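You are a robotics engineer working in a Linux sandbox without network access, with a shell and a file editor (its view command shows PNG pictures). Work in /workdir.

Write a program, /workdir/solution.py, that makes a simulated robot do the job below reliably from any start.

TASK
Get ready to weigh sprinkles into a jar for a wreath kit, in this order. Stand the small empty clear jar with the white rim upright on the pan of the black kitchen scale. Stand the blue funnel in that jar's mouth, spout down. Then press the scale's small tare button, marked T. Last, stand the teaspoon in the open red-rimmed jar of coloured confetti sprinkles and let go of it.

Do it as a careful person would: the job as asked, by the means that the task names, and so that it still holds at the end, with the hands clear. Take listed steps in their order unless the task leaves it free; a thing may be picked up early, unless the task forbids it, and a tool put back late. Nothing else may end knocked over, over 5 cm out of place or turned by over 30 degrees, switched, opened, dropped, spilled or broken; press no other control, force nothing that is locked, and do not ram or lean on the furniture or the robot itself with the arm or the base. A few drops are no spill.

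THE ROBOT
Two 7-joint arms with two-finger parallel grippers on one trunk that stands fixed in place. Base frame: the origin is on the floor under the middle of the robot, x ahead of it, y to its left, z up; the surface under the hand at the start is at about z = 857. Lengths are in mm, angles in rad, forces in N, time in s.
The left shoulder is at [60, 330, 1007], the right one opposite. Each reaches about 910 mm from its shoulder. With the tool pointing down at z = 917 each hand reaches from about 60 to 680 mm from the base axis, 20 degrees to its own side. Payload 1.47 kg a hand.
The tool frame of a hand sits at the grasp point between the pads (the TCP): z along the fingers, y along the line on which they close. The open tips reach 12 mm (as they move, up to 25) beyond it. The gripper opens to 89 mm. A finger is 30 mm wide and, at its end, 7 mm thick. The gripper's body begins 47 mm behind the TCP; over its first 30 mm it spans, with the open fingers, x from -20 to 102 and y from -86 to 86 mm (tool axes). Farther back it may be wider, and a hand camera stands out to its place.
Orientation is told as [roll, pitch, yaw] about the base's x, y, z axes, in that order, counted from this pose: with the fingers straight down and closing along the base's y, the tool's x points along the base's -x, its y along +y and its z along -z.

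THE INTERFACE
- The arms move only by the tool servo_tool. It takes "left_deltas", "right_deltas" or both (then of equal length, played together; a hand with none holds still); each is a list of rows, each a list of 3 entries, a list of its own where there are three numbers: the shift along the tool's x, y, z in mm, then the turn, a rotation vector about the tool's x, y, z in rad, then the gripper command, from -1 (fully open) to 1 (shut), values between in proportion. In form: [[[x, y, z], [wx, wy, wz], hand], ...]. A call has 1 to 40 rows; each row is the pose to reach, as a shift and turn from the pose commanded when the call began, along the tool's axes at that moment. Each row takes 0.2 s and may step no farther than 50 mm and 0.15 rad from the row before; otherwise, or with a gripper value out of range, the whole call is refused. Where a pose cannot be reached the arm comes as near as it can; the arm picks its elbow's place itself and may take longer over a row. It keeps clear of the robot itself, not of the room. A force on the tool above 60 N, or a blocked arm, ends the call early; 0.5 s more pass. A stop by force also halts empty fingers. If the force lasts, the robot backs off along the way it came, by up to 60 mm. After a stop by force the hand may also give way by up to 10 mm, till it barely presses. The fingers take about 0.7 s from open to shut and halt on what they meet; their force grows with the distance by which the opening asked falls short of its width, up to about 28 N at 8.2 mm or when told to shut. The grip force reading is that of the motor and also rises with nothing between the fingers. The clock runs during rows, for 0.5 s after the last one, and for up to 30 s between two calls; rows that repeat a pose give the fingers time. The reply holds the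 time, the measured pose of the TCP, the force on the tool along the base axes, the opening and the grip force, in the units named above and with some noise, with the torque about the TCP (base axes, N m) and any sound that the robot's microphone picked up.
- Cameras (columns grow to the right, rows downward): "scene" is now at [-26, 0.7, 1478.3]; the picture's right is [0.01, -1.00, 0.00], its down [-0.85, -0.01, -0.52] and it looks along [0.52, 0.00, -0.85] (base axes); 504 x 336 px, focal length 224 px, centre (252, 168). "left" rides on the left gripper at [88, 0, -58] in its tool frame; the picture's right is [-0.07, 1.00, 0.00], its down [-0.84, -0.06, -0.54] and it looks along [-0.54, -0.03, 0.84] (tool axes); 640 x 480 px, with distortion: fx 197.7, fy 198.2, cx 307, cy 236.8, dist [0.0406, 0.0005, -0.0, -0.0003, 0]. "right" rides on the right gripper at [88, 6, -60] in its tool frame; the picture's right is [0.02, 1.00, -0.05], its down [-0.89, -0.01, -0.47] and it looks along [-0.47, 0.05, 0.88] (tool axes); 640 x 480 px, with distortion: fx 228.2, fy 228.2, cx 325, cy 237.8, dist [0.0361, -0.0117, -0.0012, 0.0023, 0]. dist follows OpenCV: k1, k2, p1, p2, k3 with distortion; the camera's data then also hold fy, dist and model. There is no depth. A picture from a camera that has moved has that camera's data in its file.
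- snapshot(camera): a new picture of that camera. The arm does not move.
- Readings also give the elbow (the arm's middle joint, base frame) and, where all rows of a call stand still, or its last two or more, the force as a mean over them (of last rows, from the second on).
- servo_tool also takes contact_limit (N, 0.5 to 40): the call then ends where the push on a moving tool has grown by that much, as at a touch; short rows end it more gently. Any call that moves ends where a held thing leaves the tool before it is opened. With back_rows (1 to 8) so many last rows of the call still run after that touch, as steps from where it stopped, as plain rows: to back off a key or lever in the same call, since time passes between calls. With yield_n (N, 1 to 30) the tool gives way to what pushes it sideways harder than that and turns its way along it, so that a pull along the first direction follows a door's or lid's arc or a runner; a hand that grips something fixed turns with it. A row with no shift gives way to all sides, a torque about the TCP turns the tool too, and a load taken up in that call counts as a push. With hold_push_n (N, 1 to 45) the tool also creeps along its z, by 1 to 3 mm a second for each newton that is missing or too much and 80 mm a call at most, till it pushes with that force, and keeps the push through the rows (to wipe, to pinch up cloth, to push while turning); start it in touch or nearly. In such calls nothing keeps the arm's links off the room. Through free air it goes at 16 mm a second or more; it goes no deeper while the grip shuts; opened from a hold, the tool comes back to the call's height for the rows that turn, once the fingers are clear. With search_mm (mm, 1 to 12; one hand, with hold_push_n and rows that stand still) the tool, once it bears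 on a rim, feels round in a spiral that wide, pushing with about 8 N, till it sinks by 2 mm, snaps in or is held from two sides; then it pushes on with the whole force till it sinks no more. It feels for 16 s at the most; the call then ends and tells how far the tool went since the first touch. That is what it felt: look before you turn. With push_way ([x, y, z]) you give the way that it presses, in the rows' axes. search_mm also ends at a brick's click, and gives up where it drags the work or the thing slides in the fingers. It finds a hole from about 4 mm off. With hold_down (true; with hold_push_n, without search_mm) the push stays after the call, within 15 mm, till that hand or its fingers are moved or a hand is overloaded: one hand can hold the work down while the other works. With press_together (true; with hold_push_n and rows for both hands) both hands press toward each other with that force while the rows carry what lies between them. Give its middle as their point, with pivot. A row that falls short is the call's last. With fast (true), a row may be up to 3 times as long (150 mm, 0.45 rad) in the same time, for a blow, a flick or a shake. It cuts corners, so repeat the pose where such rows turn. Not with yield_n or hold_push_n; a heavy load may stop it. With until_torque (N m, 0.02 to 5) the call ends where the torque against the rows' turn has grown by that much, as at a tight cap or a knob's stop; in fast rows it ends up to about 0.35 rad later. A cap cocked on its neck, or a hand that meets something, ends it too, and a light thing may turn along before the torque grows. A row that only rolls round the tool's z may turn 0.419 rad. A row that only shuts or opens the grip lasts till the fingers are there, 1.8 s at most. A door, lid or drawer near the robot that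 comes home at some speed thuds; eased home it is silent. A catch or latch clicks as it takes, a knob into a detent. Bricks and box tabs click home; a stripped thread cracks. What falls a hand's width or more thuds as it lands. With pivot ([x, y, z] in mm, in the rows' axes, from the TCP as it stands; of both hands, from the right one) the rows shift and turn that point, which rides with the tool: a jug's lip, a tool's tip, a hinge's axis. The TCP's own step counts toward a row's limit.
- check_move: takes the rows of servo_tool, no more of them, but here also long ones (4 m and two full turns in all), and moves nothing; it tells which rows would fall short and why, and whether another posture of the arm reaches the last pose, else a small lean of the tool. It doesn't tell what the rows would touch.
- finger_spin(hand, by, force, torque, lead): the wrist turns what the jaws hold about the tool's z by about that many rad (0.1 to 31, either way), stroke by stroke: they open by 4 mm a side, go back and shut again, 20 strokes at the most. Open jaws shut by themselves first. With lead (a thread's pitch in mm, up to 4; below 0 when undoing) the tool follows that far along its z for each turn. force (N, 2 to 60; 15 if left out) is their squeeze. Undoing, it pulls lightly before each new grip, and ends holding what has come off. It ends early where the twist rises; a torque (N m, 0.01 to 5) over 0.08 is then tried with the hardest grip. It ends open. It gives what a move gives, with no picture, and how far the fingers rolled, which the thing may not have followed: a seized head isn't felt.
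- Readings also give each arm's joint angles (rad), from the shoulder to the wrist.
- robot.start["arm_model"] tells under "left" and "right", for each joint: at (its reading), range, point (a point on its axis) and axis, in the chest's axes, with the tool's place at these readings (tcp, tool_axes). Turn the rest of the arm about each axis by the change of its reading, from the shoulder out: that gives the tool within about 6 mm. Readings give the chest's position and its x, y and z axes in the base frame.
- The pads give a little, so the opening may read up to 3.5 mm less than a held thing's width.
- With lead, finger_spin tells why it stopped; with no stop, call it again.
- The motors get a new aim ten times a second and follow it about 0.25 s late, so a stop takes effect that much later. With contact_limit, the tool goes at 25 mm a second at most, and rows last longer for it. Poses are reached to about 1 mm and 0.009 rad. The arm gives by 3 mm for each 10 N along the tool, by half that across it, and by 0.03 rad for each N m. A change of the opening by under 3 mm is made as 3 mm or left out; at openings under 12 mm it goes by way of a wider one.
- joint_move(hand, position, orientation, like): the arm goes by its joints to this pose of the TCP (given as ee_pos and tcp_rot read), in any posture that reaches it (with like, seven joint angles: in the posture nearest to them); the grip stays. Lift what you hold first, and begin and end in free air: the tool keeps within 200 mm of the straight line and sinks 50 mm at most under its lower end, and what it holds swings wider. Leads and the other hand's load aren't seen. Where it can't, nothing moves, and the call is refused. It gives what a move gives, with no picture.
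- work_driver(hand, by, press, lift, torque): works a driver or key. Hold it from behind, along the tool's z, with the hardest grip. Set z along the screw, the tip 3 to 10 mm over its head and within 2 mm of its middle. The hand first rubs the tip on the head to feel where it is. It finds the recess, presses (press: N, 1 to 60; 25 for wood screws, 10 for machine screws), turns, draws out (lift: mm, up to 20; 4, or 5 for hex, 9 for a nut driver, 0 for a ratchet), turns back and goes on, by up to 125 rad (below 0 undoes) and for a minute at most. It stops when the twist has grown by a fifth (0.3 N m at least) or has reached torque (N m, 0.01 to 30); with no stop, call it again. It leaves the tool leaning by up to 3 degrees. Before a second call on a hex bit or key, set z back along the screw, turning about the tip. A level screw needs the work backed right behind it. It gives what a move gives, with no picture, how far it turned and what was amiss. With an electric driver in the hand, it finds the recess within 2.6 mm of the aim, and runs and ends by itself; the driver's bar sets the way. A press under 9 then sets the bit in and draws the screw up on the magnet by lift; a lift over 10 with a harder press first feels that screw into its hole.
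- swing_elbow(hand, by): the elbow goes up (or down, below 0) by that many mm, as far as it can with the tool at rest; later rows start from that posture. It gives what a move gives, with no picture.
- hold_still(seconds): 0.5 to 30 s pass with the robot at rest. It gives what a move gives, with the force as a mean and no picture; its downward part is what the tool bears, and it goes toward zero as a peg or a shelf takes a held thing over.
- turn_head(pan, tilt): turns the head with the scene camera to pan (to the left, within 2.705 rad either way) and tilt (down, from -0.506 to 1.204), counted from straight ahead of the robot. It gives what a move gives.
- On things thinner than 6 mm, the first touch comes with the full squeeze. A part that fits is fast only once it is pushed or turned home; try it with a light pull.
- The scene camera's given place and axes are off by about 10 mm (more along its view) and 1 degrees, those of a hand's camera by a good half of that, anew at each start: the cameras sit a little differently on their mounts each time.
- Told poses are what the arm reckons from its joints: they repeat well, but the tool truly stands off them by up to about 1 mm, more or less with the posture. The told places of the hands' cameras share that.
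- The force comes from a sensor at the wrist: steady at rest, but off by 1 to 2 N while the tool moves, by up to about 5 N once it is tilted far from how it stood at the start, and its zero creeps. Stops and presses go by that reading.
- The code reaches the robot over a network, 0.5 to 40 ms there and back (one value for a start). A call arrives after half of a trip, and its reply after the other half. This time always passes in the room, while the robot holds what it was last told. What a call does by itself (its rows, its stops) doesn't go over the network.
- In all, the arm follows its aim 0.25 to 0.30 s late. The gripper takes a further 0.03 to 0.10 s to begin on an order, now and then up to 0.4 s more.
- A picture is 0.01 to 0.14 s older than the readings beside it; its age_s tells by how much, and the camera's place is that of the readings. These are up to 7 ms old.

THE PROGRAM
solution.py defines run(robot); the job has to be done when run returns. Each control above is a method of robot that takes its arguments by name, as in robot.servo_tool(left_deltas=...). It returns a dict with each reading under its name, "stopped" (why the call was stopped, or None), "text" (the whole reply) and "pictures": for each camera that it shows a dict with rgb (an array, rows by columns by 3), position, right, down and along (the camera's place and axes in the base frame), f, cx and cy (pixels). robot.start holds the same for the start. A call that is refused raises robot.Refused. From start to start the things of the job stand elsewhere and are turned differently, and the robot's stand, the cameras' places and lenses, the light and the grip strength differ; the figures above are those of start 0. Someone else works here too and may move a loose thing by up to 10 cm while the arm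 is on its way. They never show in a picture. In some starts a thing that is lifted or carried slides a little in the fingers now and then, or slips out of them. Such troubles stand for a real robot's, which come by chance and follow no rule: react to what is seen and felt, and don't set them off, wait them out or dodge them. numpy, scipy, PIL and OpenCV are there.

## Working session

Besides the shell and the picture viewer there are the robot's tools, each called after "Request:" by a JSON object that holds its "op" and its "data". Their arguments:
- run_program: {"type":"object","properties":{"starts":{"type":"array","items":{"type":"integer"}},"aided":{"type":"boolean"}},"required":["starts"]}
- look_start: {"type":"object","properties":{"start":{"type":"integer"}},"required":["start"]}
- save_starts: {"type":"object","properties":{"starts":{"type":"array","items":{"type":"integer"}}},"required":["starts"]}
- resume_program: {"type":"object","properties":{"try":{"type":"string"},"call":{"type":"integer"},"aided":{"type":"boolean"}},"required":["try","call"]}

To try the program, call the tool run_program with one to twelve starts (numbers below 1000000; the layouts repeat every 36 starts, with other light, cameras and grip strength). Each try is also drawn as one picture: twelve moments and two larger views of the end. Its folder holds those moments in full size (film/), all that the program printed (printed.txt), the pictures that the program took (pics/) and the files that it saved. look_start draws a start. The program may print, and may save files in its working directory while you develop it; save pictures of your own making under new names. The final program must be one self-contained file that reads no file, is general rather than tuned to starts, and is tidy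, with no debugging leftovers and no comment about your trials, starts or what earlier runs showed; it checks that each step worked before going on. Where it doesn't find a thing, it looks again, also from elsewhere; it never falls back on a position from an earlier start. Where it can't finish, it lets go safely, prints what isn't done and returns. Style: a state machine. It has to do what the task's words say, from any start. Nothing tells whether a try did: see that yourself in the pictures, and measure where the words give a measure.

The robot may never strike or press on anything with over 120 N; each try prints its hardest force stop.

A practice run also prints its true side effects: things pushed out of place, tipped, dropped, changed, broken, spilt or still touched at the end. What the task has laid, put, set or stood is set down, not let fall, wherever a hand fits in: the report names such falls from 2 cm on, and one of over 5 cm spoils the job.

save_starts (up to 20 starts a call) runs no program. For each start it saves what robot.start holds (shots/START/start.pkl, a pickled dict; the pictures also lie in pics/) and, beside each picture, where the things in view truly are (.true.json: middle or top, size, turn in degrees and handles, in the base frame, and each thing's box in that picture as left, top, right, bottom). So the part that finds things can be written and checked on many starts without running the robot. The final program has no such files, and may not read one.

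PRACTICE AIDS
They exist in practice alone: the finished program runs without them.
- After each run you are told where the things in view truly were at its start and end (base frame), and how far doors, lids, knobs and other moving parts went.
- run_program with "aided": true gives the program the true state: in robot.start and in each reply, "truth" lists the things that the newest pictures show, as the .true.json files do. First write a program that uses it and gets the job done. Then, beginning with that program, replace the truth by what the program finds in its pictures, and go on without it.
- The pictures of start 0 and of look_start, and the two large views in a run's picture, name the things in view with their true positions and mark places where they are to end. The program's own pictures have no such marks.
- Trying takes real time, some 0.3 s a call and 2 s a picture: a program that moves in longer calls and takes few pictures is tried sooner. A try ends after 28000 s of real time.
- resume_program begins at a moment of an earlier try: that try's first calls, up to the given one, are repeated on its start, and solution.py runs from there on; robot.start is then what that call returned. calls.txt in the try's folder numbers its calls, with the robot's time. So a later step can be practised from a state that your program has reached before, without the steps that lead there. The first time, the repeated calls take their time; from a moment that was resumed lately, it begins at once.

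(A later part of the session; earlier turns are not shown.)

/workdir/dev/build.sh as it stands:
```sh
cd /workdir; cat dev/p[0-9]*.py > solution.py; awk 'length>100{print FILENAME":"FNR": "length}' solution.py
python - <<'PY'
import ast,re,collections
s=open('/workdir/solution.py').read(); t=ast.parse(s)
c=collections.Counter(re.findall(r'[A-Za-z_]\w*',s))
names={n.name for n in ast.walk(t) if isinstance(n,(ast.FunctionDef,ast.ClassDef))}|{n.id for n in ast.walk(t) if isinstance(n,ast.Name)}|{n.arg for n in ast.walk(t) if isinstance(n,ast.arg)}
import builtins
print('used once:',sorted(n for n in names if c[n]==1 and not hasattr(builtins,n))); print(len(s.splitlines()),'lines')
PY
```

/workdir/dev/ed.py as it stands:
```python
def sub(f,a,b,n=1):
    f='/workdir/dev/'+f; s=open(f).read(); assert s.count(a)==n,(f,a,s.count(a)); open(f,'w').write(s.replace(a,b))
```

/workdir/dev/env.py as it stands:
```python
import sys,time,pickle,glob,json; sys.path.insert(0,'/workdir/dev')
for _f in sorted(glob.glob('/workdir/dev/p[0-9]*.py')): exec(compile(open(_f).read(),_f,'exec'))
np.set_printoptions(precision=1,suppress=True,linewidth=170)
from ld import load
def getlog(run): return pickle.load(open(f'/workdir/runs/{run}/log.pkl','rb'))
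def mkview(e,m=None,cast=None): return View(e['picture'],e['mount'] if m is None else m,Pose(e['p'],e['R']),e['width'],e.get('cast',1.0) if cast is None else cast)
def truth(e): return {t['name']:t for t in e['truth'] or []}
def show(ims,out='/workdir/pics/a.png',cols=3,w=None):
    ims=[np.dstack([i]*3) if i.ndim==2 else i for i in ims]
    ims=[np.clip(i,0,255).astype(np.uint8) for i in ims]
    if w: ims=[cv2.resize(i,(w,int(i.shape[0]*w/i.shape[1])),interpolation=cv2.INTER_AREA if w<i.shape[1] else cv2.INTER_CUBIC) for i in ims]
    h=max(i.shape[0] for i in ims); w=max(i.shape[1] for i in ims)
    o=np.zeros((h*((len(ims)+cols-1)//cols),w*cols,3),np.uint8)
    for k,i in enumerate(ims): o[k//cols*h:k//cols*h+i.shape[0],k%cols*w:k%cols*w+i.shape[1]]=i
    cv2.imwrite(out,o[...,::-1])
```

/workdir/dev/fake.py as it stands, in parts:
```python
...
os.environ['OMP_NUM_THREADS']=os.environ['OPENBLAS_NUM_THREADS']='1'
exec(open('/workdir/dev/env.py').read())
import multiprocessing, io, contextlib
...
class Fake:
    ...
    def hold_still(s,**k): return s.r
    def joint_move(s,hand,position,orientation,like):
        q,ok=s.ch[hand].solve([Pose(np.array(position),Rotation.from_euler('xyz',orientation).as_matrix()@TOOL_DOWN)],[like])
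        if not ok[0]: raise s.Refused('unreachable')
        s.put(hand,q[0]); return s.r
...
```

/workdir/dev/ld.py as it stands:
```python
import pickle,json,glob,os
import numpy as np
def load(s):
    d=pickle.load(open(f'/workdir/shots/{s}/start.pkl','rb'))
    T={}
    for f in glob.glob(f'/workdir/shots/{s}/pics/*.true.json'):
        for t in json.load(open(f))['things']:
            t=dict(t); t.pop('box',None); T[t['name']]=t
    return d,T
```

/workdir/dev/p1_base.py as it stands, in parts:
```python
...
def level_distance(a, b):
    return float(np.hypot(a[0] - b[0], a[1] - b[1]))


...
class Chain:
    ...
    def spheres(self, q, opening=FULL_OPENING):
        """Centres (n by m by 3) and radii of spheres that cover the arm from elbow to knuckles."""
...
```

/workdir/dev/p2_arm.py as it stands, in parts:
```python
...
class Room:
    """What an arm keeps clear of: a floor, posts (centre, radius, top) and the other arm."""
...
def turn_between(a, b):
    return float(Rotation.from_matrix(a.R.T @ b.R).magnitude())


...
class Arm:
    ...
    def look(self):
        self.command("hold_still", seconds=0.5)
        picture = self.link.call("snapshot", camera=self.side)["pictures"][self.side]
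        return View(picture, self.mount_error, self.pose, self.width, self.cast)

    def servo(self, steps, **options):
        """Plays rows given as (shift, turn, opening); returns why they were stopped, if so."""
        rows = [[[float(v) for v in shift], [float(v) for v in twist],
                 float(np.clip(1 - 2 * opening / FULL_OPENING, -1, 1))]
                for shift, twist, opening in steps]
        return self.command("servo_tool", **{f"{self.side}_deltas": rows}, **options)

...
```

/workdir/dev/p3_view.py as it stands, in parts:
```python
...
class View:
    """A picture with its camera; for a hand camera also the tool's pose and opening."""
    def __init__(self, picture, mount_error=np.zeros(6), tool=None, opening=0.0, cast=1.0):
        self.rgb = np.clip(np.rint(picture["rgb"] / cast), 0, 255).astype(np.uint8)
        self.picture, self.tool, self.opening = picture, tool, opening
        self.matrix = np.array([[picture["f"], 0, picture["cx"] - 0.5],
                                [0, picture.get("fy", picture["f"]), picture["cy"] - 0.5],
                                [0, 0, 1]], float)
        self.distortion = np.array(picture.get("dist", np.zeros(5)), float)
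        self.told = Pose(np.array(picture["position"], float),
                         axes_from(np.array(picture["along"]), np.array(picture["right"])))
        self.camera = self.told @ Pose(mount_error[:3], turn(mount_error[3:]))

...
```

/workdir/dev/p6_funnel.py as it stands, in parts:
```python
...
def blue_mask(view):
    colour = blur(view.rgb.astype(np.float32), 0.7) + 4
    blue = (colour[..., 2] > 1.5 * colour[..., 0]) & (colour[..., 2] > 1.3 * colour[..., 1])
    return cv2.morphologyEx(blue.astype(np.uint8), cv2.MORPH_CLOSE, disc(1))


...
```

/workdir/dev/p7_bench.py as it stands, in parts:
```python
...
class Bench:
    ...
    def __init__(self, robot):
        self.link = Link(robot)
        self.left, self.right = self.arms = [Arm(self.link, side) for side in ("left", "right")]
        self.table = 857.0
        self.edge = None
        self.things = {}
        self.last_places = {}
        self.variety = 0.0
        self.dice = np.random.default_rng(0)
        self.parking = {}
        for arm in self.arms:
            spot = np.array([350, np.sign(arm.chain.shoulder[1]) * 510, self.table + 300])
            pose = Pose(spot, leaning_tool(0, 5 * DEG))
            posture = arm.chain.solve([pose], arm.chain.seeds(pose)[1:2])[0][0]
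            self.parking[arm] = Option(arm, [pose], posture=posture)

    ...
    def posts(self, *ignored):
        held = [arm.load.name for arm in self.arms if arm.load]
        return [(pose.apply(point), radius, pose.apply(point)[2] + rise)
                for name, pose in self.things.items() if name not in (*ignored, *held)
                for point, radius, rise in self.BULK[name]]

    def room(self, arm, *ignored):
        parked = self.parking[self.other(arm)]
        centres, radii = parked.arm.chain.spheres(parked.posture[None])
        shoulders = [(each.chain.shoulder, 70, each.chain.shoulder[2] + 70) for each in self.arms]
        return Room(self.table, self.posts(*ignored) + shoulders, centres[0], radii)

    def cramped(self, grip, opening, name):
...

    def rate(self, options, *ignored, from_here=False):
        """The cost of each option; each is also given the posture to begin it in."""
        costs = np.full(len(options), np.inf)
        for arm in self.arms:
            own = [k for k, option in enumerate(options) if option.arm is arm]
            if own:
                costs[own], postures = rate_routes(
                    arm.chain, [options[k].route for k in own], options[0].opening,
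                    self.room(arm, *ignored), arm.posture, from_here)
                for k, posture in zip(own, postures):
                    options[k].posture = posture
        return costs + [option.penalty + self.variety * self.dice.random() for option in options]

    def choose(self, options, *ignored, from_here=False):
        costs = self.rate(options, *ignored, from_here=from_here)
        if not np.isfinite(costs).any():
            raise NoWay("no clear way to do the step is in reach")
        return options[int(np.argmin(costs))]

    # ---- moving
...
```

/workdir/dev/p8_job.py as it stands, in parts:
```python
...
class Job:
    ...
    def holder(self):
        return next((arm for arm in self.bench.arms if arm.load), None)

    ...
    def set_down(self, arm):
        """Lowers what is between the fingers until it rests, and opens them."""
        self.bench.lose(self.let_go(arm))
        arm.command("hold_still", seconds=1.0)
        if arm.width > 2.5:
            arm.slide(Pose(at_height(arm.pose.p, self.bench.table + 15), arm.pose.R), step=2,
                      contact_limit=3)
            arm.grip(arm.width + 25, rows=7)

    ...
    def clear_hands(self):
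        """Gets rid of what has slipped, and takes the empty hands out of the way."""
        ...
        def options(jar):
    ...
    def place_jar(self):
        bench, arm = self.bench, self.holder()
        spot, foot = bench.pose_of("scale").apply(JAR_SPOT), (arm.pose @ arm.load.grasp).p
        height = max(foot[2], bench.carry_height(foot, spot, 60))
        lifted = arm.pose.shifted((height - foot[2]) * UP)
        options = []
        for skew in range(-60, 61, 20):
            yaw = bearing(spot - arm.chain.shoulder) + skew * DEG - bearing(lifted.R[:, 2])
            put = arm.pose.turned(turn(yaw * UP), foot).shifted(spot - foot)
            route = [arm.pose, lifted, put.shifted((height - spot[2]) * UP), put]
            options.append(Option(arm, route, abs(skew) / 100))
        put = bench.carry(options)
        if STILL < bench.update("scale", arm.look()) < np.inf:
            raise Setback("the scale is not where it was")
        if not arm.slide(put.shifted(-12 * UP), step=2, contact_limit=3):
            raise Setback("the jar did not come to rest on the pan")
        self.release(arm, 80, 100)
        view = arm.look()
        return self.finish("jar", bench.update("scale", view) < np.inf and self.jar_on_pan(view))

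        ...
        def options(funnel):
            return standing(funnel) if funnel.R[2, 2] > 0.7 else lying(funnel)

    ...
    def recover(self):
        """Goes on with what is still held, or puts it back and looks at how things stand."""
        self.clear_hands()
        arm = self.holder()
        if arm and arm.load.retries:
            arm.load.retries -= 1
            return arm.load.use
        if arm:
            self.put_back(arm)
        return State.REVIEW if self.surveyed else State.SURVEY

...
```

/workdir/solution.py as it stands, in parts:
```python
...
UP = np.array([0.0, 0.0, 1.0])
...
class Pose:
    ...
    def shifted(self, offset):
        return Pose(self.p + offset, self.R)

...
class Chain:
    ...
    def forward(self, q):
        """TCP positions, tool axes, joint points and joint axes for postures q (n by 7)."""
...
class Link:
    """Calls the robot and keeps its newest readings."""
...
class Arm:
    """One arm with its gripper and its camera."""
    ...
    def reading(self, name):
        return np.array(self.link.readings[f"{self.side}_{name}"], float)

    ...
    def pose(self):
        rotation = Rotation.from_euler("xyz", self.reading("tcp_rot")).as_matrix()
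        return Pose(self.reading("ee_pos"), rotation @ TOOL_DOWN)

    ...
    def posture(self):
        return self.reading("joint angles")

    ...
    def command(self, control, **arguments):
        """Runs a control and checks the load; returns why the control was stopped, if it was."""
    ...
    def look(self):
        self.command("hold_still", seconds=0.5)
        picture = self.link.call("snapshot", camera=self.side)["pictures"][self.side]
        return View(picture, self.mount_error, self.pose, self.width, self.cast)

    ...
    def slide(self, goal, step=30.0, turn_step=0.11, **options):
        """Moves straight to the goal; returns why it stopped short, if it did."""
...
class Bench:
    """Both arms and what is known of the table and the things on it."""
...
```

View /workdir/runs/026_start73/film.png

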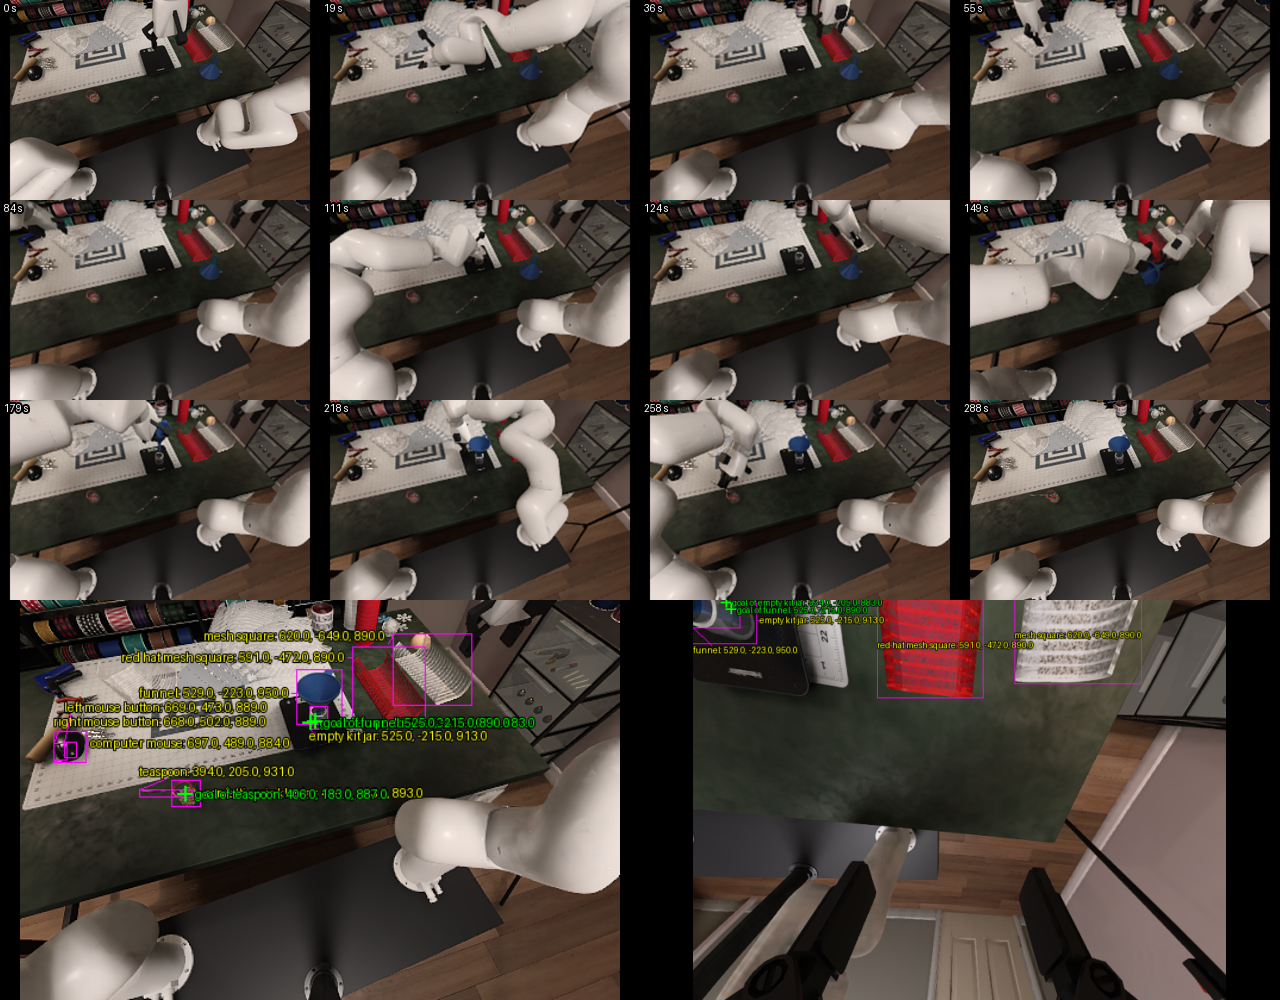

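```bash
cd /workdir/dev; cat > ends.py <<'EOF'
# crops of the last pictures of scale and sprinkles in unaided runs
exec(open('/workdir/dev/env.py').read())
ims=[]
for run in sum([sorted(glob.glob(f'/workdir/runs/{a}*')) for a in sys.argv[1:]],[]):
    fs=sorted(glob.glob(run+'/pics/*.png'))[::-1]; got=[]
    for k,f in enumerate(fs):
        j=json.load(open(f[:-3]+'json')); j['rgb']=cv2.imread(f)[...,::-1]; v=View(j)
        r=int(j['f']*(0.45 if k==0 else 0.36)); cx,cy=int(j['cx']),int(j['cy']); s=np.s_[cy-r:cy+r,cx-r:cx+r]
        if k==0 or (blue_mask(v)[s].mean()>0.08 and j['position'][2]>1180):
            got.append(cv2.resize(v.rgb[s],(240,240),interpolation=cv2.INTER_CUBIC))
        if len(got)==2: break
    im=np.hstack(got[::-1]); cv2.putText(im,run.split('start')[-1],(2,18),0,.7,(255,255,0),2); ims.append(im)
show(ims,cols=3)
EOF
python ends.py 026
```

```text
(no output)
```

Request:
{"op": "run_program", "data": {"starts": [20,21,22,23,24,25]}}

```text
start 20: the program ran to its end; ended at 295 s after 170 calls; force stops 0; side effects: none; picture: runs/027_start20/film.png
truly, at the start (base frame, mm): empty kit jar middle [552.0, 218.0, 896.0], turned -143.0 degrees; kitchen scale pan top [594.0, -188.0, 884.0], turned 74.0 degrees; funnel middle [348.0, -249.0, 926.0], turned 111.0 degrees; kitchen scale tare button middle [709.0, -163.0, 885.0], slid to -0.0 (shut 0.0, open 2.0); teaspoon middle [371.0, -78.0, 871.0], turned -107.0 degrees; confetti sprinkles jar middle [414.0, 78.0, 894.0], turned 55.0 degrees; kitchen scale middle [611.0, -193.0, 875.0], turned 74.0 degrees
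truly, at the end (base frame, mm): empty kit jar middle [582.0, -193.0, 914.0], turned 180.0 degrees; kitchen scale pan top [594.0, -188.0, 884.0], turned 74.0 degrees; funnel middle [582.0, -183.0, 950.0], turned 94.0 degrees; teaspoon middle [419.0, 106.0, 933.0], turned -99.0 degrees; confetti sprinkles jar middle [414.0, 78.0, 894.0], turned 55.0 degrees; red hat mesh square middle [649.0, -443.0, 891.0], its own corners [[517.0, -402.0, 927.0], [520.0, -483.0, 942.0], [782.0, -480.0, 944.0], [779.0, -393.0, 928.0]], 54% lying open; right mouse button middle [679.0, 533.0, 890.0], slid to -0.0 (shut 0.0, open 1.0); left mouse button middle [681.0, 505.0, 890.0], slid to -0.0 (shut 0.0, open 1.0); mesh square middle [687.0, -619.0, 891.0], its own corners [[552.0, -587.0, 927.0], [560.0, -668.0, 942.0], [822.0, -646.0, 944.0], [812.0, -559.0, 928.0]], 54% lying open
truly, parts that move: kitchen scale tare button slides from 0 (shut) to 2 (open) mm: -0 at the start, -0 to 0.3 on the way, -0 at the end; scroll wheel turns from 0 (shut) to 360 (open) degrees: 0 at the start, 0 to 0 on the way, 0 at the end; right mouse button slides from 0 (shut) to 1 (open) mm: -0 at the start, -0 to -0 on the way, -0 at the end; left mouse button slides from 0 (shut) to 1 (open) mm: -0 at the start, -0 to -0 on the way, -0 at the end; wire clip jaw turns from 0 (shut) to 30 (open) degrees: -0 at the start, -0 to -0 on the way, -0 at the end; wire clip jaw turns from 0 (shut) to 30 (open) degrees: -0 at the start, -0 to -0 on the way, -0 at the end; wire clip jaw turns from 0 (shut) to 30 (open) degrees: -0 at the start, -0 to -0 on the way, -0 at the end; wire clip jaw turns from 0 (shut) to 30 (open) degrees: -0 at the start, -0 to -0 on the way, -0 at the end

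start 21: the program ran to its end; ended at 283 s after 160 calls; force stops 0; side effects: none; picture: runs/027_start21/film.png
truly, at the start (base frame, mm): empty kit jar middle [613.0, 105.0, 881.0], turned -70.0 degrees; kitchen scale pan top [604.0, -70.0, 869.0], turned -9.0 degrees; funnel middle [357.0, -352.0, 912.0], turned 71.0 degrees; kitchen scale tare button middle [642.0, -181.0, 870.0], slid to -0.0 (shut 0.0, open 2.0); teaspoon middle [310.0, 214.0, 856.0], turned 65.0 degrees; confetti sprinkles jar middle [438.0, 113.0, 879.0], turned 100.0 degrees; kitchen scale middle [601.0, -87.0, 860.0], turned -9.0 degrees
truly, at the end (base frame, mm): empty kit jar middle [600.0, -61.0, 899.0], turned -84.0 degrees; kitchen scale pan top [604.0, -70.0, 869.0], turned -9.0 degrees; funnel middle [586.0, -60.0, 936.0], turned 177.0 degrees; kitchen scale tare button middle [642.0, -181.0, 870.0], slid to -0.0 (shut 0.0, open 2.0); teaspoon middle [458.0, 97.0, 916.0], turned 136.0 degrees; confetti sprinkles jar middle [438.0, 113.0, 879.0], turned 100.0 degrees; left mouse button middle [609.0, 619.0, 875.0], slid to -0.0 (shut 0.0, open 1.0); right mouse button middle [604.0, 647.0, 875.0], slid to -0.0 (shut 0.0, open 1.0); computer mouse middle [635.0, 638.0, 869.0], turned -79.0 degrees
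truly, parts that move: kitchen scale tare button slides from 0 (shut) to 2 (open) mm: -0 at the start, -0 to -0 on the way, -0 at the end; left mouse button slides from 0 (shut) to 1 (open) mm: -0 at the start, -0 to -0 on the way, -0 at the end; scroll wheel turns from 0 (shut) to 360 (open) degrees: 0 at the start, 0 to 0 on the way, 0 at the end; right mouse button slides from 0 (shut) to 1 (open) mm: -0 at the start, -0 to -0 on the way, -0 at the end; wire clip jaw turns from 0 (shut) to 30 (open) degrees: -0 at the start, -0 to -0 on the way, -0 at the end

start 22: the program ran to its end; ended at 318 s after 181 calls; force stops 0; side effects: none; picture: runs/027_start22/film.png
truly, at the start (base frame, mm): empty kit jar middle [662.0, 230.0, 886.0], turned -7.0 degrees; kitchen scale pan top [618.0, -112.0, 874.0], turned -158.0 degrees; funnel middle [320.0, -232.0, 917.0], turned 173.0 degrees; kitchen scale tare button middle [528.0, -37.0, 875.0], slid to -0.0 (shut 0.0, open 2.0); teaspoon middle [316.0, 64.0, 861.0], turned -5.0 degrees; confetti sprinkles jar middle [326.0, 269.0, 884.0], turned 138.0 degrees; kitchen scale middle [611.0, -96.0, 865.0], turned -158.0 degrees
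truly, at the end (base frame, mm): empty kit jar middle [631.0, -119.0, 904.0], turned -39.0 degrees; kitchen scale pan top [618.0, -112.0, 874.0], turned -158.0 degrees; funnel middle [635.0, -109.0, 941.0], turned 67.0 degrees; kitchen scale tare button middle [528.0, -37.0, 875.0], slid to -0.0 (shut 0.0, open 2.0); teaspoon middle [306.0, 286.0, 922.0], turned -41.0 degrees; confetti sprinkles jar middle [327.0, 269.0, 884.0], turned 138.0 degrees; left mouse button middle [687.0, 586.0, 880.0], slid to -0.0 (shut 0.0, open 1.0); right mouse button middle [684.0, 615.0, 880.0], slid to -0.0 (shut 0.0, open 1.0); red hat mesh square middle [667.0, -362.0, 881.0], its own corners [[534.0, -323.0, 917.0], [538.0, -404.0, 933.0], [800.0, -397.0, 935.0], [796.0, -310.0, 918.0]], 54% lying open
truly, parts that move: kitchen scale tare button slides from 0 (shut) to 2 (open) mm: -0 at the start, -0 to 1.6 on the way, -0 at the end; scroll wheel turns from 0 (shut) to 360 (open) degrees: 0 at the start, 0 to 0 on the way, 0 at the end; left mouse button slides from 0 (shut) to 1 (open) mm: -0 at the start, -0 to -0 on the way, -0 at the end; right mouse button slides from 0 (shut) to 1 (open) mm: -0 at the start, -0 to -0 on the way, -0 at the end; wire clip jaw turns from 0 (shut) to 30 (open) degrees: -0 at the start, -0 to -0 on the way, -0 at the end; wire clip jaw turns from 0 (shut) to 30 (open) degrees: -0 at the start, -0 to -0 on the way, -0 at the end; wire clip jaw turns from 0 (shut) to 30 (open) degrees: -0 at the start, -0 to -0 on the way, -0 at the end
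TAKE_JAR: the left hand met something on its way to the jar

start 23: the program ran to its end; ended at 447 s after 274 calls; force stops 0; side effects: none; picture: runs/027_start23/film.png
truly, at the start (base frame, mm): empty kit jar middle [610.0, 156.0, 895.0], turned 78.0 degrees; kitchen scale pan top [622.0, -126.0, 883.0], turned 107.0 degrees; funnel middle [355.0, -270.0, 925.0], turned -132.0 degrees; kitchen scale tare button middle [706.0, -43.0, 884.0], slid to -0.0 (shut 0.0, open 2.0); teaspoon middle [314.0, 96.0, 870.0], turned 97.0 degrees; confetti sprinkles jar middle [327.0, 226.0, 893.0], turned 62.0 degrees; kitchen scale middle [639.0, -121.0, 874.0], turned 107.0 degrees
truly, at the end (base frame, mm): empty kit jar middle [614.0, -136.0, 913.0], turned 67.0 degrees; kitchen scale pan top [622.0, -126.0, 883.0], turned 107.0 degrees; funnel middle [623.0, -135.0, 949.0], turned 10.0 degrees; teaspoon middle [350.0, 236.0, 931.0], turned -159.0 degrees; confetti sprinkles jar middle [327.0, 226.0, 893.0], turned 62.0 degrees; left mouse button middle [628.0, 586.0, 889.0], slid to -0.0 (shut 0.0, open 1.0); right mouse button middle [622.0, 614.0, 889.0], slid to -0.0 (shut 0.0, open 1.0); computer mouse middle [653.0, 606.0, 883.0], turned -78.0 degrees; wire clip jaw middle [682.0, 517.0, 875.0], turned to -0.0 degrees (shut 0.0, open 30.0); wire clip middle [679.0, 539.0, 870.0], turned 79.0 degrees; wire clip middle [690.0, 519.0, 877.0], turned -96.0 degrees; wire clip jaw middle [688.0, 541.0, 870.0], turned to -0.0 degrees (shut 0.0, open 30.0)
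truly, parts that move: kitchen scale tare button slides from 0 (shut) to 2 (open) mm: -0 at the start, -0 to 0.5 on the way, -0 at the end; scroll wheel turns from 0 (shut) to 360 (open) degrees: 0 at the start, 0 to 0 on the way, 0 at the end; left mouse button slides from 0 (shut) to 1 (open) mm: -0 at the start, -0 to -0 on the way, -0 at the end; right mouse button slides from 0 (shut) to 1 (open) mm: -0 at the start, -0 to -0 on the way, -0 at the end; wire clip jaw turns from 0 (shut) to 30 (open) degrees: -0 at the start, -0 to -0 on the way, -0 at the end; wire clip jaw turns from 0 (shut) to 30 (open) degrees: -0 at the start, -0 to -0 on the way, -0 at the end; wire clip jaw turns from 0 (shut) to 30 (open) degrees: -0 at the start, -0 to -0 on the way, -0 at the end
PLACE_JAR: the jar slipped from the left hand
PLACE_SPOON: the spoon did not go down into the sprinkles
PLACE_SPOON: the spoon did not go down into the sprinkles
PLACE_SPOON: the spoon did not go down into the sprinkles
PLACE_SPOON: the spoon did not go down into the sprinkles
PLACE_SPOON: the spoon did not go down into the sprinkles

start 24: the program ran to its end; ended at 331 s after 196 calls; force stops 0; side effects: none; picture: runs/027_start24/film.png
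truly, at the start (base frame, mm): empty kit jar middle [634.0, -35.0, 894.0], turned -7.0 degrees; kitchen scale pan top [544.0, -147.0, 882.0], turned 42.0 degrees; funnel middle [269.0, -207.0, 925.0], turned -157.0 degrees; kitchen scale tare button middle [655.0, -187.0, 884.0], slid to -0.0 (shut 0.0, open 2.0); teaspoon middle [340.0, 129.0, 870.0], turned 154.0 degrees; confetti sprinkles jar middle [223.0, 16.0, 892.0], turned 7.0 degrees; kitchen scale middle [556.0, -160.0, 873.0], turned 42.0 degrees; red hat mesh square middle [592.0, -423.0, 890.0], its own corners [[461.0, -381.0, 926.0], [462.0, -461.0, 941.0], [724.0, -461.0, 943.0], [723.0, -374.0, 926.0]], 54% lying open
truly, at the end (base frame, mm): empty kit jar middle [534.0, -144.0, 912.0], turned -13.0 degrees; kitchen scale pan top [544.0, -147.0, 882.0], turned 42.0 degrees; funnel middle [542.0, -139.0, 949.0], turned 34.0 degrees; teaspoon middle [249.0, 7.0, 932.0], turned 162.0 degrees; confetti sprinkles jar middle [223.0, 16.0, 893.0], turned 7.0 degrees; red hat mesh square middle [592.0, -423.0, 890.0], its own corners [[461.0, -381.0, 926.0], [462.0, -461.0, 941.0], [724.0, -461.0, 943.0], [723.0, -374.0, 926.0]], 54% lying open; left mouse button middle [637.0, 525.0, 889.0], slid to -0.0 (shut 0.0, open 1.0); right mouse button middle [635.0, 553.0, 889.0], slid to -0.0 (shut 0.0, open 1.0); mesh square middle [628.0, -599.0, 890.0], its own corners [[493.0, -566.0, 926.0], [501.0, -646.0, 941.0], [762.0, -628.0, 943.0], [754.0, -541.0, 926.0]], 54% lying open; computer mouse middle [664.0, 541.0, 883.0], turned -86.0 degrees
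truly, parts that move: kitchen scale tare button slides from 0 (shut) to 2 (open) mm: -0 at the start, -0 to 2 on the way, -0 at the end; scroll wheel turns from 0 (shut) to 360 (open) degrees: 0 at the start, 0 to 0 on the way, 0 at the end; left mouse button slides from 0 (shut) to 1 (open) mm: -0 at the start, -0 to -0 on the way, -0 at the end; right mouse button slides from 0 (shut) to 1 (open) mm: -0 at the start, -0 to -0 on the way, -0 at the end; wire clip jaw turns from 0 (shut) to 30 (open) degrees: -0 at the start, -0 to -0 on the way, -0 at the end; wire clip jaw turns from 0 (shut) to 30 (open) degrees: -0 at the start, -0 to -0 on the way, -0 at the end; wire clip jaw turns from 0 (shut) to 30 (open) degrees: -0 at the start, -0 to -0 on the way, -0 at the end
TAKE_SPOON: the fingers shut to 0 mm, which is not the spoon

start 25: the program ran to its end; ended at 297 s after 172 calls; force stops 0; side effects: none; picture: runs/027_start25/film.png
truly, at the start (base frame, mm): empty kit jar middle [700.0, 86.0, 893.0], turned 71.0 degrees; kitchen scale pan top [557.0, -161.0, 881.0], turned 79.0 degrees; funnel middle [314.0, -375.0, 924.0], turned -34.0 degrees; kitchen scale tare button middle [670.0, -128.0, 882.0], slid to -0.0 (shut 0.0, open 2.0); teaspoon middle [350.0, 32.0, 868.0], turned -16.0 degrees; confetti sprinkles jar middle [416.0, 309.0, 891.0], turned 180.0 degrees; kitchen scale middle [575.0, -165.0, 872.0], turned 79.0 degrees
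truly, at the end (base frame, mm): empty kit jar middle [547.0, -168.0, 911.0], turned 47.0 degrees; kitchen scale pan top [557.0, -161.0, 881.0], turned 79.0 degrees; funnel middle [547.0, -178.0, 948.0], turned -87.0 degrees; kitchen scale tare button middle [670.0, -128.0, 882.0], slid to -0.0 (shut 0.0, open 2.0); teaspoon middle [391.0, 319.0, 931.0], turned -19.0 degrees; confetti sprinkles jar middle [416.0, 309.0, 891.0], turned 180.0 degrees; red hat mesh square middle [609.0, -426.0, 888.0], its own corners [[480.0, -376.0, 924.0], [477.0, -457.0, 940.0], [739.0, -472.0, 942.0], [741.0, -385.0, 925.0]], 54% lying open; mesh square middle [635.0, -604.0, 888.0], its own corners [[502.0, -563.0, 924.0], [505.0, -644.0, 940.0], [767.0, -640.0, 942.0], [764.0, -553.0, 925.0]], 54% lying open; scroll wheel middle [700.0, 532.0, 884.0], turned to 0.0 degrees (shut 0.0, open 360.0); left mouse button middle [705.0, 518.0, 887.0], slid to -0.0 (shut 0.0, open 1.0); right mouse button middle [705.0, 546.0, 887.0], slid to -0.0 (shut 0.0, open 1.0)
truly, parts that move: kitchen scale tare button slides from 0 (shut) to 2 (open) mm: -0 at the start, -0 to 1.7 on the way, -0 at the end; scroll wheel turns from 0 (shut) to 360 (open) degrees: 0 at the start, 0 to 0 on the way, 0 at the end; left mouse button slides from 0 (shut) to 1 (open) mm: -0 at the start, -0 to -0 on the way, -0 at the end; right mouse button slides from 0 (shut) to 1 (open) mm: -0 at the start, -0 to -0 on the way, -0 at the end; wire clip jaw turns from 0 (shut) to 30 (open) degrees: -0 at the start, -0 to -0 on the way, -0 at the end; wire clip jaw turns from 0 (shut) to 30 (open) degrees: -0 at the start, -0 to -0 on the way, -0 at the end; wire clip jaw turns from 0 (shut) to 30 (open) degrees: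 -0 at the start, -0 to -0 on the way, -0 at the end
```

```bash
cd /workdir/dev; python ends.py 026 027; awk 'NR>=165' ../runs/027_start23/calls.txt | tr '\n' ';' | sed 's/servo_tool/S/g; s/hold_still/H/g; s/snapshot/P/g; s/joint_move/J/g; s/ s / /g'; ls ../runs/027_start23/pics | grep png | tail -22 | tr '\n' ' '
```

```text
165 284.4 S;166 286.6 S;167 290.5 S;168 291.7 H;169 291.7 P;170 294.1 S;171 295.1 S;172 296.1 H;173 296.1 P;174 299.1 S;175 300.3 S;176 302.2 S;177 303.4 H;178 303.4 P;179 305.8 S;180 306.8 S;181 307.8 H;182 307.8 P;183 309.1 S;184 310.1 S;185 311.9 S;186 313.1 H;187 313.1 P;188 315.3 S;189 316.3 S;190 317.4 H;191 317.4 P;192 318.4 S;193 319.4 S;194 321.2 S;195 322.4 H;196 322.4 P;197 324.7 S;198 325.4 S;199 326.5 H;200 326.5 P;201 327.7 S;202 329.5 S;203 332.1 J;204 334.5 S;205 336.0 H;206 341.8 S;207 343.9 S;208 346.1 S;209 348.1 S;210 350.7 J;211 352.1 S;212 353.8 J;213 354.8 S;214 355.8 H;215 355.9 P;216 357.9 J;217 359.1 S;218 360.1 H;219 360.1 P;220 362.1 S;221 363.2 H;222 363.2 P;223 366.5 S;224 368.4 J;225 369.8 S;226 371.6 S;227 372.6 H;228 372.6 P;229 374.9 S;230 378.7 S;231 379.7 S;232 381.3 S;233 382.5 S;234 384.6 S;235 388.5 S;236 389.7 S;237 390.7 H;238 390.7 P;239 392.9 S;240 393.9 S;241 394.9 H;242 394.9 P;243 397.8 S;244 399.0 S;245 401.1 S;246 402.2 S;247 403.2 H;248 403.2 P;249 405.5 S;250 408.6 S;251 409.7 H;252 409.7 P;253 416.1 S;254 418.5 S;255 420.9 S;256 422.6 S;257 425.7 J;258 427.1 S;259 428.1 H;260 428.1 P;261 430.2 J;262 431.2 H;263 431.2 P;264 434.9 J;265 435.9 S;266 436.9 H;267 437.0 P;268 440.3 J;269 442.0 J;270 443.1 S;271 444.2 H;272 444.2 P;273 445.5 S;274 447.3 J;181_left.png 190_right.png 201_right.png 205_right.png 210_right.png 215_right.png 220_right.png 224_right.png 229_right.png 234_right.png 250_right.png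 254_right.png 258_right.png 264_right.png 275_right.png 279_right.png 286_right.png 290_right.png 299_right.png 302_right.png 306_right.png 311_left.png 
```

View /workdir/pics/a.png

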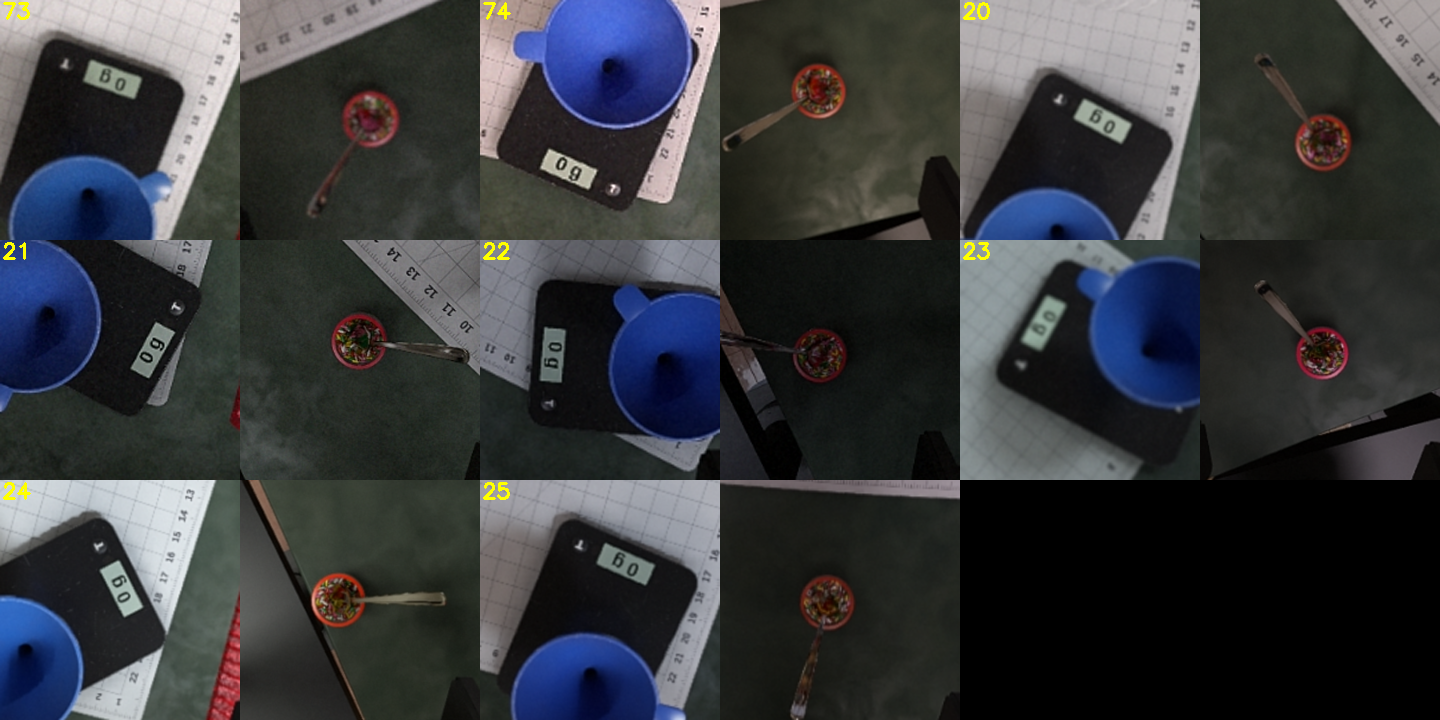

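```bash
cd /workdir; cat dev/xsol.py; cat > /tmp/x.py <<'EOF'
import sys,glob; sys.path.insert(0,'/workdir/dev')
for f in sorted(glob.glob('/workdir/dev/p[0-9]*.py')): exec(compile(open(f).read(),f,'exec'))
np.set_printoptions(precision=1,suppress=True,linewidth=250)
def run(robot):
    F=open('log.txt','w'); link=Link(robot); a=Arm(link,'right'); a.opening=0.0
    def say(tag,look=False):
        s=''
        if look:
            a.look(); T={t['name']:t for t in link.readings['truth']}
            s=[(T[n]['centre'],T[n]['tilt']) for n in('teaspoon','confetti sprinkles jar') if n in T]
        print(tag,a.pose.p,'F',a.reading('force'),'M',a.reading('moment')*1000,'q',a.posture,'w',a.width,s,file=F,flush=True)
    print(robot.start['stopped'],file=F); say('at stop'); say('rest',True); print('z',a.pose.R[:,2],file=F)
    p0=a.pose
    for d in (-20,-10,-5,0,3,6,9,12,15,18,21,24):
        a.slide(p0.shifted(-d*UP),step=2); a.command('hold_still',seconds=0.5); say(f'down {d}',d in(-20,12,24))
        if abs(a.reading('force')[2]-robot.start['right_force'][2])>6: break
EOF
cp /tmp/x.py solution.py
```

```text
import sys,glob; sys.path.insert(0,'/workdir/dev')
for f in sorted(glob.glob('/workdir/dev/p[0-9]*.py'))+['/workdir/dev/wrap.py','/workdir/dev/x.py']: exec(compile(open(f).read(),f,'exec'))
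```

Request:
{"op": "resume_program", "data": {"try": "027_start23", "call": 170, "aided": true}}

```text
start 23: the program ran to its end; ended at 326 s after 32 calls; force stops 0; side effects: spoon is still touched; picture: runs/028_start23/film.png
truly, at the start (base frame, mm): empty kit jar middle [610.0, 156.0, 895.0], turned 78.0 degrees; kitchen scale pan top [622.0, -126.0, 883.0], turned 107.0 degrees; funnel middle [355.0, -270.0, 925.0], turned -132.0 degrees; kitchen scale tare button middle [706.0, -43.0, 884.0], slid to -0.0 (shut 0.0, open 2.0); teaspoon middle [314.0, 96.0, 870.0], turned 97.0 degrees; confetti sprinkles jar middle [327.0, 226.0, 893.0], turned 62.0 degrees; kitchen scale middle [639.0, -121.0, 874.0], turned 107.0 degrees
truly, at the end (base frame, mm): empty kit jar middle [614.0, -136.0, 913.0], turned 67.0 degrees; kitchen scale pan top [622.0, -126.0, 883.0], turned 107.0 degrees; funnel middle [623.0, -135.0, 949.0], turned 10.0 degrees; teaspoon middle [338.0, 226.0, 1012.0], turned 178.0 degrees; confetti sprinkles jar middle [327.0, 226.0, 893.0], turned 62.0 degrees; scroll wheel middle [620.0, 599.0, 886.0], turned to 0.0 degrees (shut 0.0, open 360.0); left mouse button middle [628.0, 586.0, 889.0], slid to -0.0 (shut 0.0, open 1.0); right mouse button middle [622.0, 614.0, 889.0], slid to -0.0 (shut 0.0, open 1.0); computer mouse middle [653.0, 606.0, 883.0], turned -78.0 degrees; wire clip jaw middle [682.0, 517.0, 875.0], turned to -0.0 degrees (shut 0.0, open 30.0); wire clip middle [679.0, 539.0, 870.0], turned 79.0 degrees; wire clip middle [690.0, 519.0, 877.0], turned -96.0 degrees; wire clip jaw middle [688.0, 541.0, 870.0], turned to -0.0 degrees (shut 0.0, open 30.0)
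truly, parts that move: kitchen scale tare button slides from 0 (shut) to 2 (open) mm: -0 at the start, -0 to 0.5 on the way, -0 at the end; scroll wheel turns from 0 (shut) to 360 (open) degrees: 0 at the start, 0 to 0 on the way, 0 at the end; left mouse button slides from 0 (shut) to 1 (open) mm: -0 at the start, -0 to -0 on the way, -0 at the end; right mouse button slides from 0 (shut) to 1 (open) mm: -0 at the start, -0 to -0 on the way, -0 at the end; wire clip jaw turns from 0 (shut) to 30 (open) degrees: -0 at the start, -0 to -0 on the way, -0 at the end; wire clip jaw turns from 0 (shut) to 30 (open) degrees: -0 at the start, -0 to -0 on the way, -0 at the end; wire clip jaw turns from 0 (shut) to 30 (open) degrees: -0 at the start, -0 to -0 on the way, -0 at the end; wire clip jaw turns from 0 (shut) to 30 (open) degrees: -0 at the start, -0 to -0 on the way, -0 at the end
```

```bash
cd /workdir; sh dev/build.sh >/dev/null; cat runs/028_start23/log.txt
```

```text
None
at stop [ 317.9  226.1 1033.9] F [ 0.5 -0.3 -0.4] M [40. 40. 70.] q [ 1.3  0.3  0.2  1.7 -1.1  1.3 -1.3] w 7.1 
rest [ 318.   226.  1033.8] F [ 0.5 -0.3 -0.5] M [40. 30. 60.] q [ 1.3  0.3  0.2  1.7 -1.1  1.3 -1.3] w 7.1 [([338.0, 226.0, 1013.0], 81), ([327.0, 226.0, 893.0], 0)]
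z [ 0.8  0.  -0.6]
down -20 [ 317.5  225.7 1053.5] F [ 0.2 -0.5 -0.3] M [40. 30. 80.] q [ 1.3  0.3  0.2  1.6 -1.1  1.3 -1.3] w 7.1 [([338.0, 226.0, 1033.0], 81), ([327.0, 226.0, 893.0], 0)]
down -10 [ 317.9  226.6 1044.3] F [ 0.3 -0.6 -0.5] M [ 50.  10. 100.] q [ 1.3  0.3  0.2  1.7 -1.1  1.3 -1.3] w 7.1 
down -5 [ 318.8  225.6 1038.4] F [ 0.5 -0.3 -0.2] M [30. 60. 60.] q [ 1.3  0.3  0.2  1.7 -1.1  1.3 -1.3] w 7.1 
down 0 [ 317.7  225.5 1033.9] F [ 0.3 -0.5 -0.4] M [60. 20. 90.] q [ 1.3  0.3  0.2  1.7 -1.1  1.3 -1.3] w 7.1 
down 3 [ 317.5  225.7 1032.8] F [ 0.1 -0.6 -0.3] M [ 60.  20. 110.] q [ 1.3  0.3  0.2  1.7 -1.1  1.3 -1.3] w 7.1 
down 6 [ 317.5  225.7 1032.8] F [ 0.3 -0.6 -0.3] M [ 70.  40. 110.] q [ 1.3  0.3  0.2  1.7 -1.1  1.3 -1.3] w 7.1 
down 9 [ 317.5  225.8 1032.8] F [ 0.2 -0.6 -0.3] M [ 50.  30. 100.] q [ 1.3  0.3  0.2  1.7 -1.1  1.3 -1.3] w 7.1 
down 12 [ 317.5  225.7 1032.8] F [ 0.2 -0.6 -0.3] M [ 50.  40. 100.] q [ 1.3  0.3  0.2  1.7 -1.1  1.3 -1.3] w 7.1 [([338.0, 226.0, 1012.0], 81), ([327.0, 226.0, 893.0], 0)]
down 15 [ 317.5  225.7 1032.8] F [ 0.2 -0.6 -0.3] M [ 60.  30. 110.] q [ 1.3  0.3  0.2  1.7 -1.1  1.3 -1.3] w 7.1 
down 18 [ 317.5  225.7 1032.8] F [ 0.3 -0.7 -0.2] M [ 80.  50. 110.] q [ 1.3  0.3  0.2  1.7 -1.1  1.3 -1.3] w 7.1 
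down 21 [ 317.5  225.8 1032.8] F [ 0.2 -0.6 -0.2] M [ 60.  40. 100.] q [ 1.3  0.3  0.2  1.7 -1.1  1.3 -1.3] w 7.1 
down 24 [ 317.5  225.7 1032.8] F [ 0.3 -0.6 -0.2] M [ 50.  50. 100.] q [ 1.3  0.3  0.2  1.7 -1.1  1.3 -1.3] w 7.1 [([338.0, 226.0, 1012.0], 81), ([327.0, 226.0, 893.0], 0)]
```

```bash
cd /workdir; cat > /tmp/x.py <<'EOF'
import sys,glob; sys.path.insert(0,'/workdir/dev')
for f in sorted(glob.glob('/workdir/dev/p[0-9]*.py')): exec(compile(open(f).read(),f,'exec'))
np.set_printoptions(precision=2,suppress=True,linewidth=250)
def run(robot):
    F=open('log.txt','w'); b=Bench(robot); link=b.link; a=b.right; a.opening=0.0; l=b.left
    a.slide(a.pose.shifted(-20*UP),step=5)
    print(link.readings['text'][:400],file=F)
    d=a.pose.R.T@(-20*UP)
    print(robot.check_move(right_deltas=[[d.tolist(),[0,0,0],1]])['text'][:600],file=F)
    print(list(link.readings),file=F)
    print('R',a.posture,a.chain.forward(a.posture[None])[2][0].round(),'L',l.posture,l.chain.forward(l.posture[None])[2][0].round(),l.reading('elbow'),file=F,flush=True)
EOF
cp /tmp/x.py solution.py
```

```text
(no output)
```

Request:
{"op": "resume_program", "data": {"try": "027_start23", "call": 170}}

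```text
start 23: the program ran to its end; ended at 295 s after 2 calls; force stops 0; side effects: spoon is still touched; picture: runs/029_start23/film.png
truly, at the start (base frame, mm): empty kit jar middle [610.0, 156.0, 895.0], turned 78.0 degrees; kitchen scale pan top [622.0, -126.0, 883.0], turned 107.0 degrees; funnel middle [355.0, -270.0, 925.0], turned -132.0 degrees; kitchen scale tare button middle [706.0, -43.0, 884.0], slid to -0.0 (shut 0.0, open 2.0); teaspoon middle [314.0, 96.0, 870.0], turned 97.0 degrees; confetti sprinkles jar middle [327.0, 226.0, 893.0], turned 62.0 degrees; kitchen scale middle [639.0, -121.0, 874.0], turned 107.0 degrees
truly, at the end (base frame, mm): empty kit jar middle [614.0, -136.0, 913.0], turned 67.0 degrees; kitchen scale pan top [622.0, -126.0, 883.0], turned 107.0 degrees; funnel middle [623.0, -135.0, 949.0], turned 10.0 degrees; teaspoon middle [338.0, 226.0, 1012.0], turned 177.0 degrees; confetti sprinkles jar middle [327.0, 226.0, 893.0], turned 62.0 degrees; scroll wheel middle [620.0, 599.0, 886.0], turned to 0.0 degrees (shut 0.0, open 360.0); left mouse button middle [628.0, 586.0, 889.0], slid to -0.0 (shut 0.0, open 1.0); right mouse button middle [622.0, 614.0, 889.0], slid to -0.0 (shut 0.0, open 1.0); computer mouse middle [653.0, 606.0, 883.0], turned -78.0 degrees; wire clip jaw middle [682.0, 517.0, 875.0], turned to -0.0 degrees (shut 0.0, open 30.0); wire clip middle [679.0, 539.0, 870.0], turned 79.0 degrees; wire clip middle [690.0, 519.0, 877.0], turned -96.0 degrees; wire clip jaw middle [688.0, 541.0, 870.0], turned to -0.0 degrees (shut 0.0, open 30.0)
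truly, parts that move: kitchen scale tare button slides from 0 (shut) to 2 (open) mm: -0 at the start, -0 to -0 on the way, -0 at the end; scroll wheel turns from 0 (shut) to 360 (open) degrees: 0 at the start, 0 to 0 on the way, 0 at the end; left mouse button slides from 0 (shut) to 1 (open) mm: -0 at the start, -0 to -0 on the way, -0 at the end; right mouse button slides from 0 (shut) to 1 (open) mm: -0 at the start, -0 to -0 on the way, -0 at the end; wire clip jaw turns from 0 (shut) to 30 (open) degrees: -0 at the start, -0 to -0 on the way, -0 at the end; wire clip jaw turns from 0 (shut) to 30 (open) degrees: -0 at the start, -0 to -0 on the way, -0 at the end
```

```bash
cd /workdir; sh dev/build.sh >/dev/null; cat runs/029_start23/log.txt
```

```text
clock: 294.9
left_ee_pos: [350.0, 509.8, 1157.5]
left_tcp_rot: [0.002, 0.089, -3.138]
left_force: [0.3, 0.0, 0.0]
left_moment: [-0.01, 0.03, 0.0]
left_grip_width: 88.7
left_finger_force: 0.1
left_joint angles: [-0.454, -0.478, -0.094, 1.962, 0.002, 1.581, -0.536]
left_elbow: [-21.8, 296.0, 1290.9]
right_ee_pos: [317.9, 226.0, 1032.7]
right_tcp_rot: [0.001, -0.956, 0.005]
right_force: [0.4, -0.2, -
right hand would fall short: row 1 (row 1: the arm would meet the other arm; short by 20.0 mm and 0.0 rad; no clear posture reaches the last pose from here; it does with the tool turned by [-0.105, 0.192, -0.157] rad about the base axes)
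['stopped', 'text', 'clock', 'left_ee_pos', 'left_tcp_rot', 'left_force', 'left_moment', 'left_grip_width', 'left_finger_force', 'left_joint angles', 'left_elbow', 'right_ee_pos', 'right_tcp_rot', 'right_force', 'right_moment', 'right_grip_width', 'right_finger_force', 'right_joint angles', 'right_elbow', "right joints allow a turn about the tool's z of", 'chest position', 'chest axes', 'head pan, tilt', 'pictures', 'arm_model', 'right hand out of reach, approached as far as the arm can']
R [ 1.26  0.33  0.2   1.68 -1.1   1.25 -1.26] [[  60. -330. 1007.]
 [  60. -330. 1007.]
 [  89. -239. 1284.]
 [  94. -189. 1267.]
 [ 130.  152. 1194.]
 [ 130.  152. 1194.]
 [ 195.  225. 1119.]] L [-0.45 -0.48 -0.09  1.96  0.    1.58 -0.54] [[  60.  330. 1007.]
 [  60.  330. 1007.]
 [ -61.  271. 1267.]
 [ -22.  296. 1291.]
 [ 264.  471. 1397.]
 [ 264.  471. 1397.]
 [ 337.  510. 1306.]] [ -21.8  296.  1290.9]
```

```bash
cd /workdir/dev; cat > /tmp/e.py <<'EOF'
from ed import sub
sub('p7_bench.py','''        centres, radii = parked.arm.chain.spheres(parked.posture[None])
        shoulders = [(each.chain.shoulder, 70, each.chain.shoulder[2] + 70) for each in self.arms]
        return Room(self.table, self.posts(*ignored) + shoulders, centres[0], radii)
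''','''        (centres,), radii = parked.arm.chain.spheres(parked.posture[None])
        upper_arm = np.linspace(parked.arm.chain.shoulder, centres[0], 5, endpoint=False)
        shoulders = [(each.chain.shoulder, 70, each.chain.shoulder[2] + 70) for each in self.arms]
        return Room(self.table, self.posts(*ignored) + shoulders,
                    np.vstack([upper_arm, centres]), np.concatenate([np.full(5, 80), radii]))
''')
sub('p7_bench.py','''        self.variety = 0.0
''','''        self.last_choice = None
        self.bad_choices = []
        self.variety = 0.0
''')
sub('p7_bench.py','''    def rate(self, options''','''    def dislike(self, option):
        """The option's penalty, raised for each time that one like it has not worked out."""
        end = option.route[-1]
        repeats = sum(bad.arm is option.arm and level_distance(bad.route[-1].p, end.p) < 40
                      and turn_between(bad.route[-1], end) < 0.4 for bad in self.bad_choices)
        return option.penalty + 1.5 * repeats + self.variety * self.dice.random()

    def rate(self, options''')
sub('p7_bench.py','''[option.penalty + self.variety * self.dice.random() for option in options]''','''[self.dislike(option) for option in options]''')
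sub('p7_bench.py','''        return options[int(np.argmin(costs))]
''','''        self.last_choice = options[int(np.argmin(costs))]
        return self.last_choice
''')
sub('p8_job.py','''        self.clear_hands()
        arm = self.holder()
        if arm and arm.load.retries:''','''        bench, arm = self.bench, self.holder()
        if bench.last_choice and not (arm and arm.load.slipped):
            bench.bad_choices.append(bench.last_choice)
        self.clear_hands()
        arm = self.holder()
        if arm and arm.load.retries:''')
EOF
PYTHONPATH=. python /tmp/e.py; time python fake.py "range(0,140)" | cut -c1-230
```

```text
81 ok (5, 'take_jar') {'take_spoon': 9.5} sca[ 575 -195]-32 jar[634 146]-179 fun[ 310 -451]100 spo[233 227]-102 spr[322 475]119 6s
132 ok (5, 'take_jar') {'take_spoon': 11.8} sca[534 -86]-92 jar[708 311]-140 fun[ 325 -113]-11 spo[278 254]-12 spr[271 473]-145 5s
140 of 140
real	6m17.512s
user	12m19.843s
sys	0m1.927s
```

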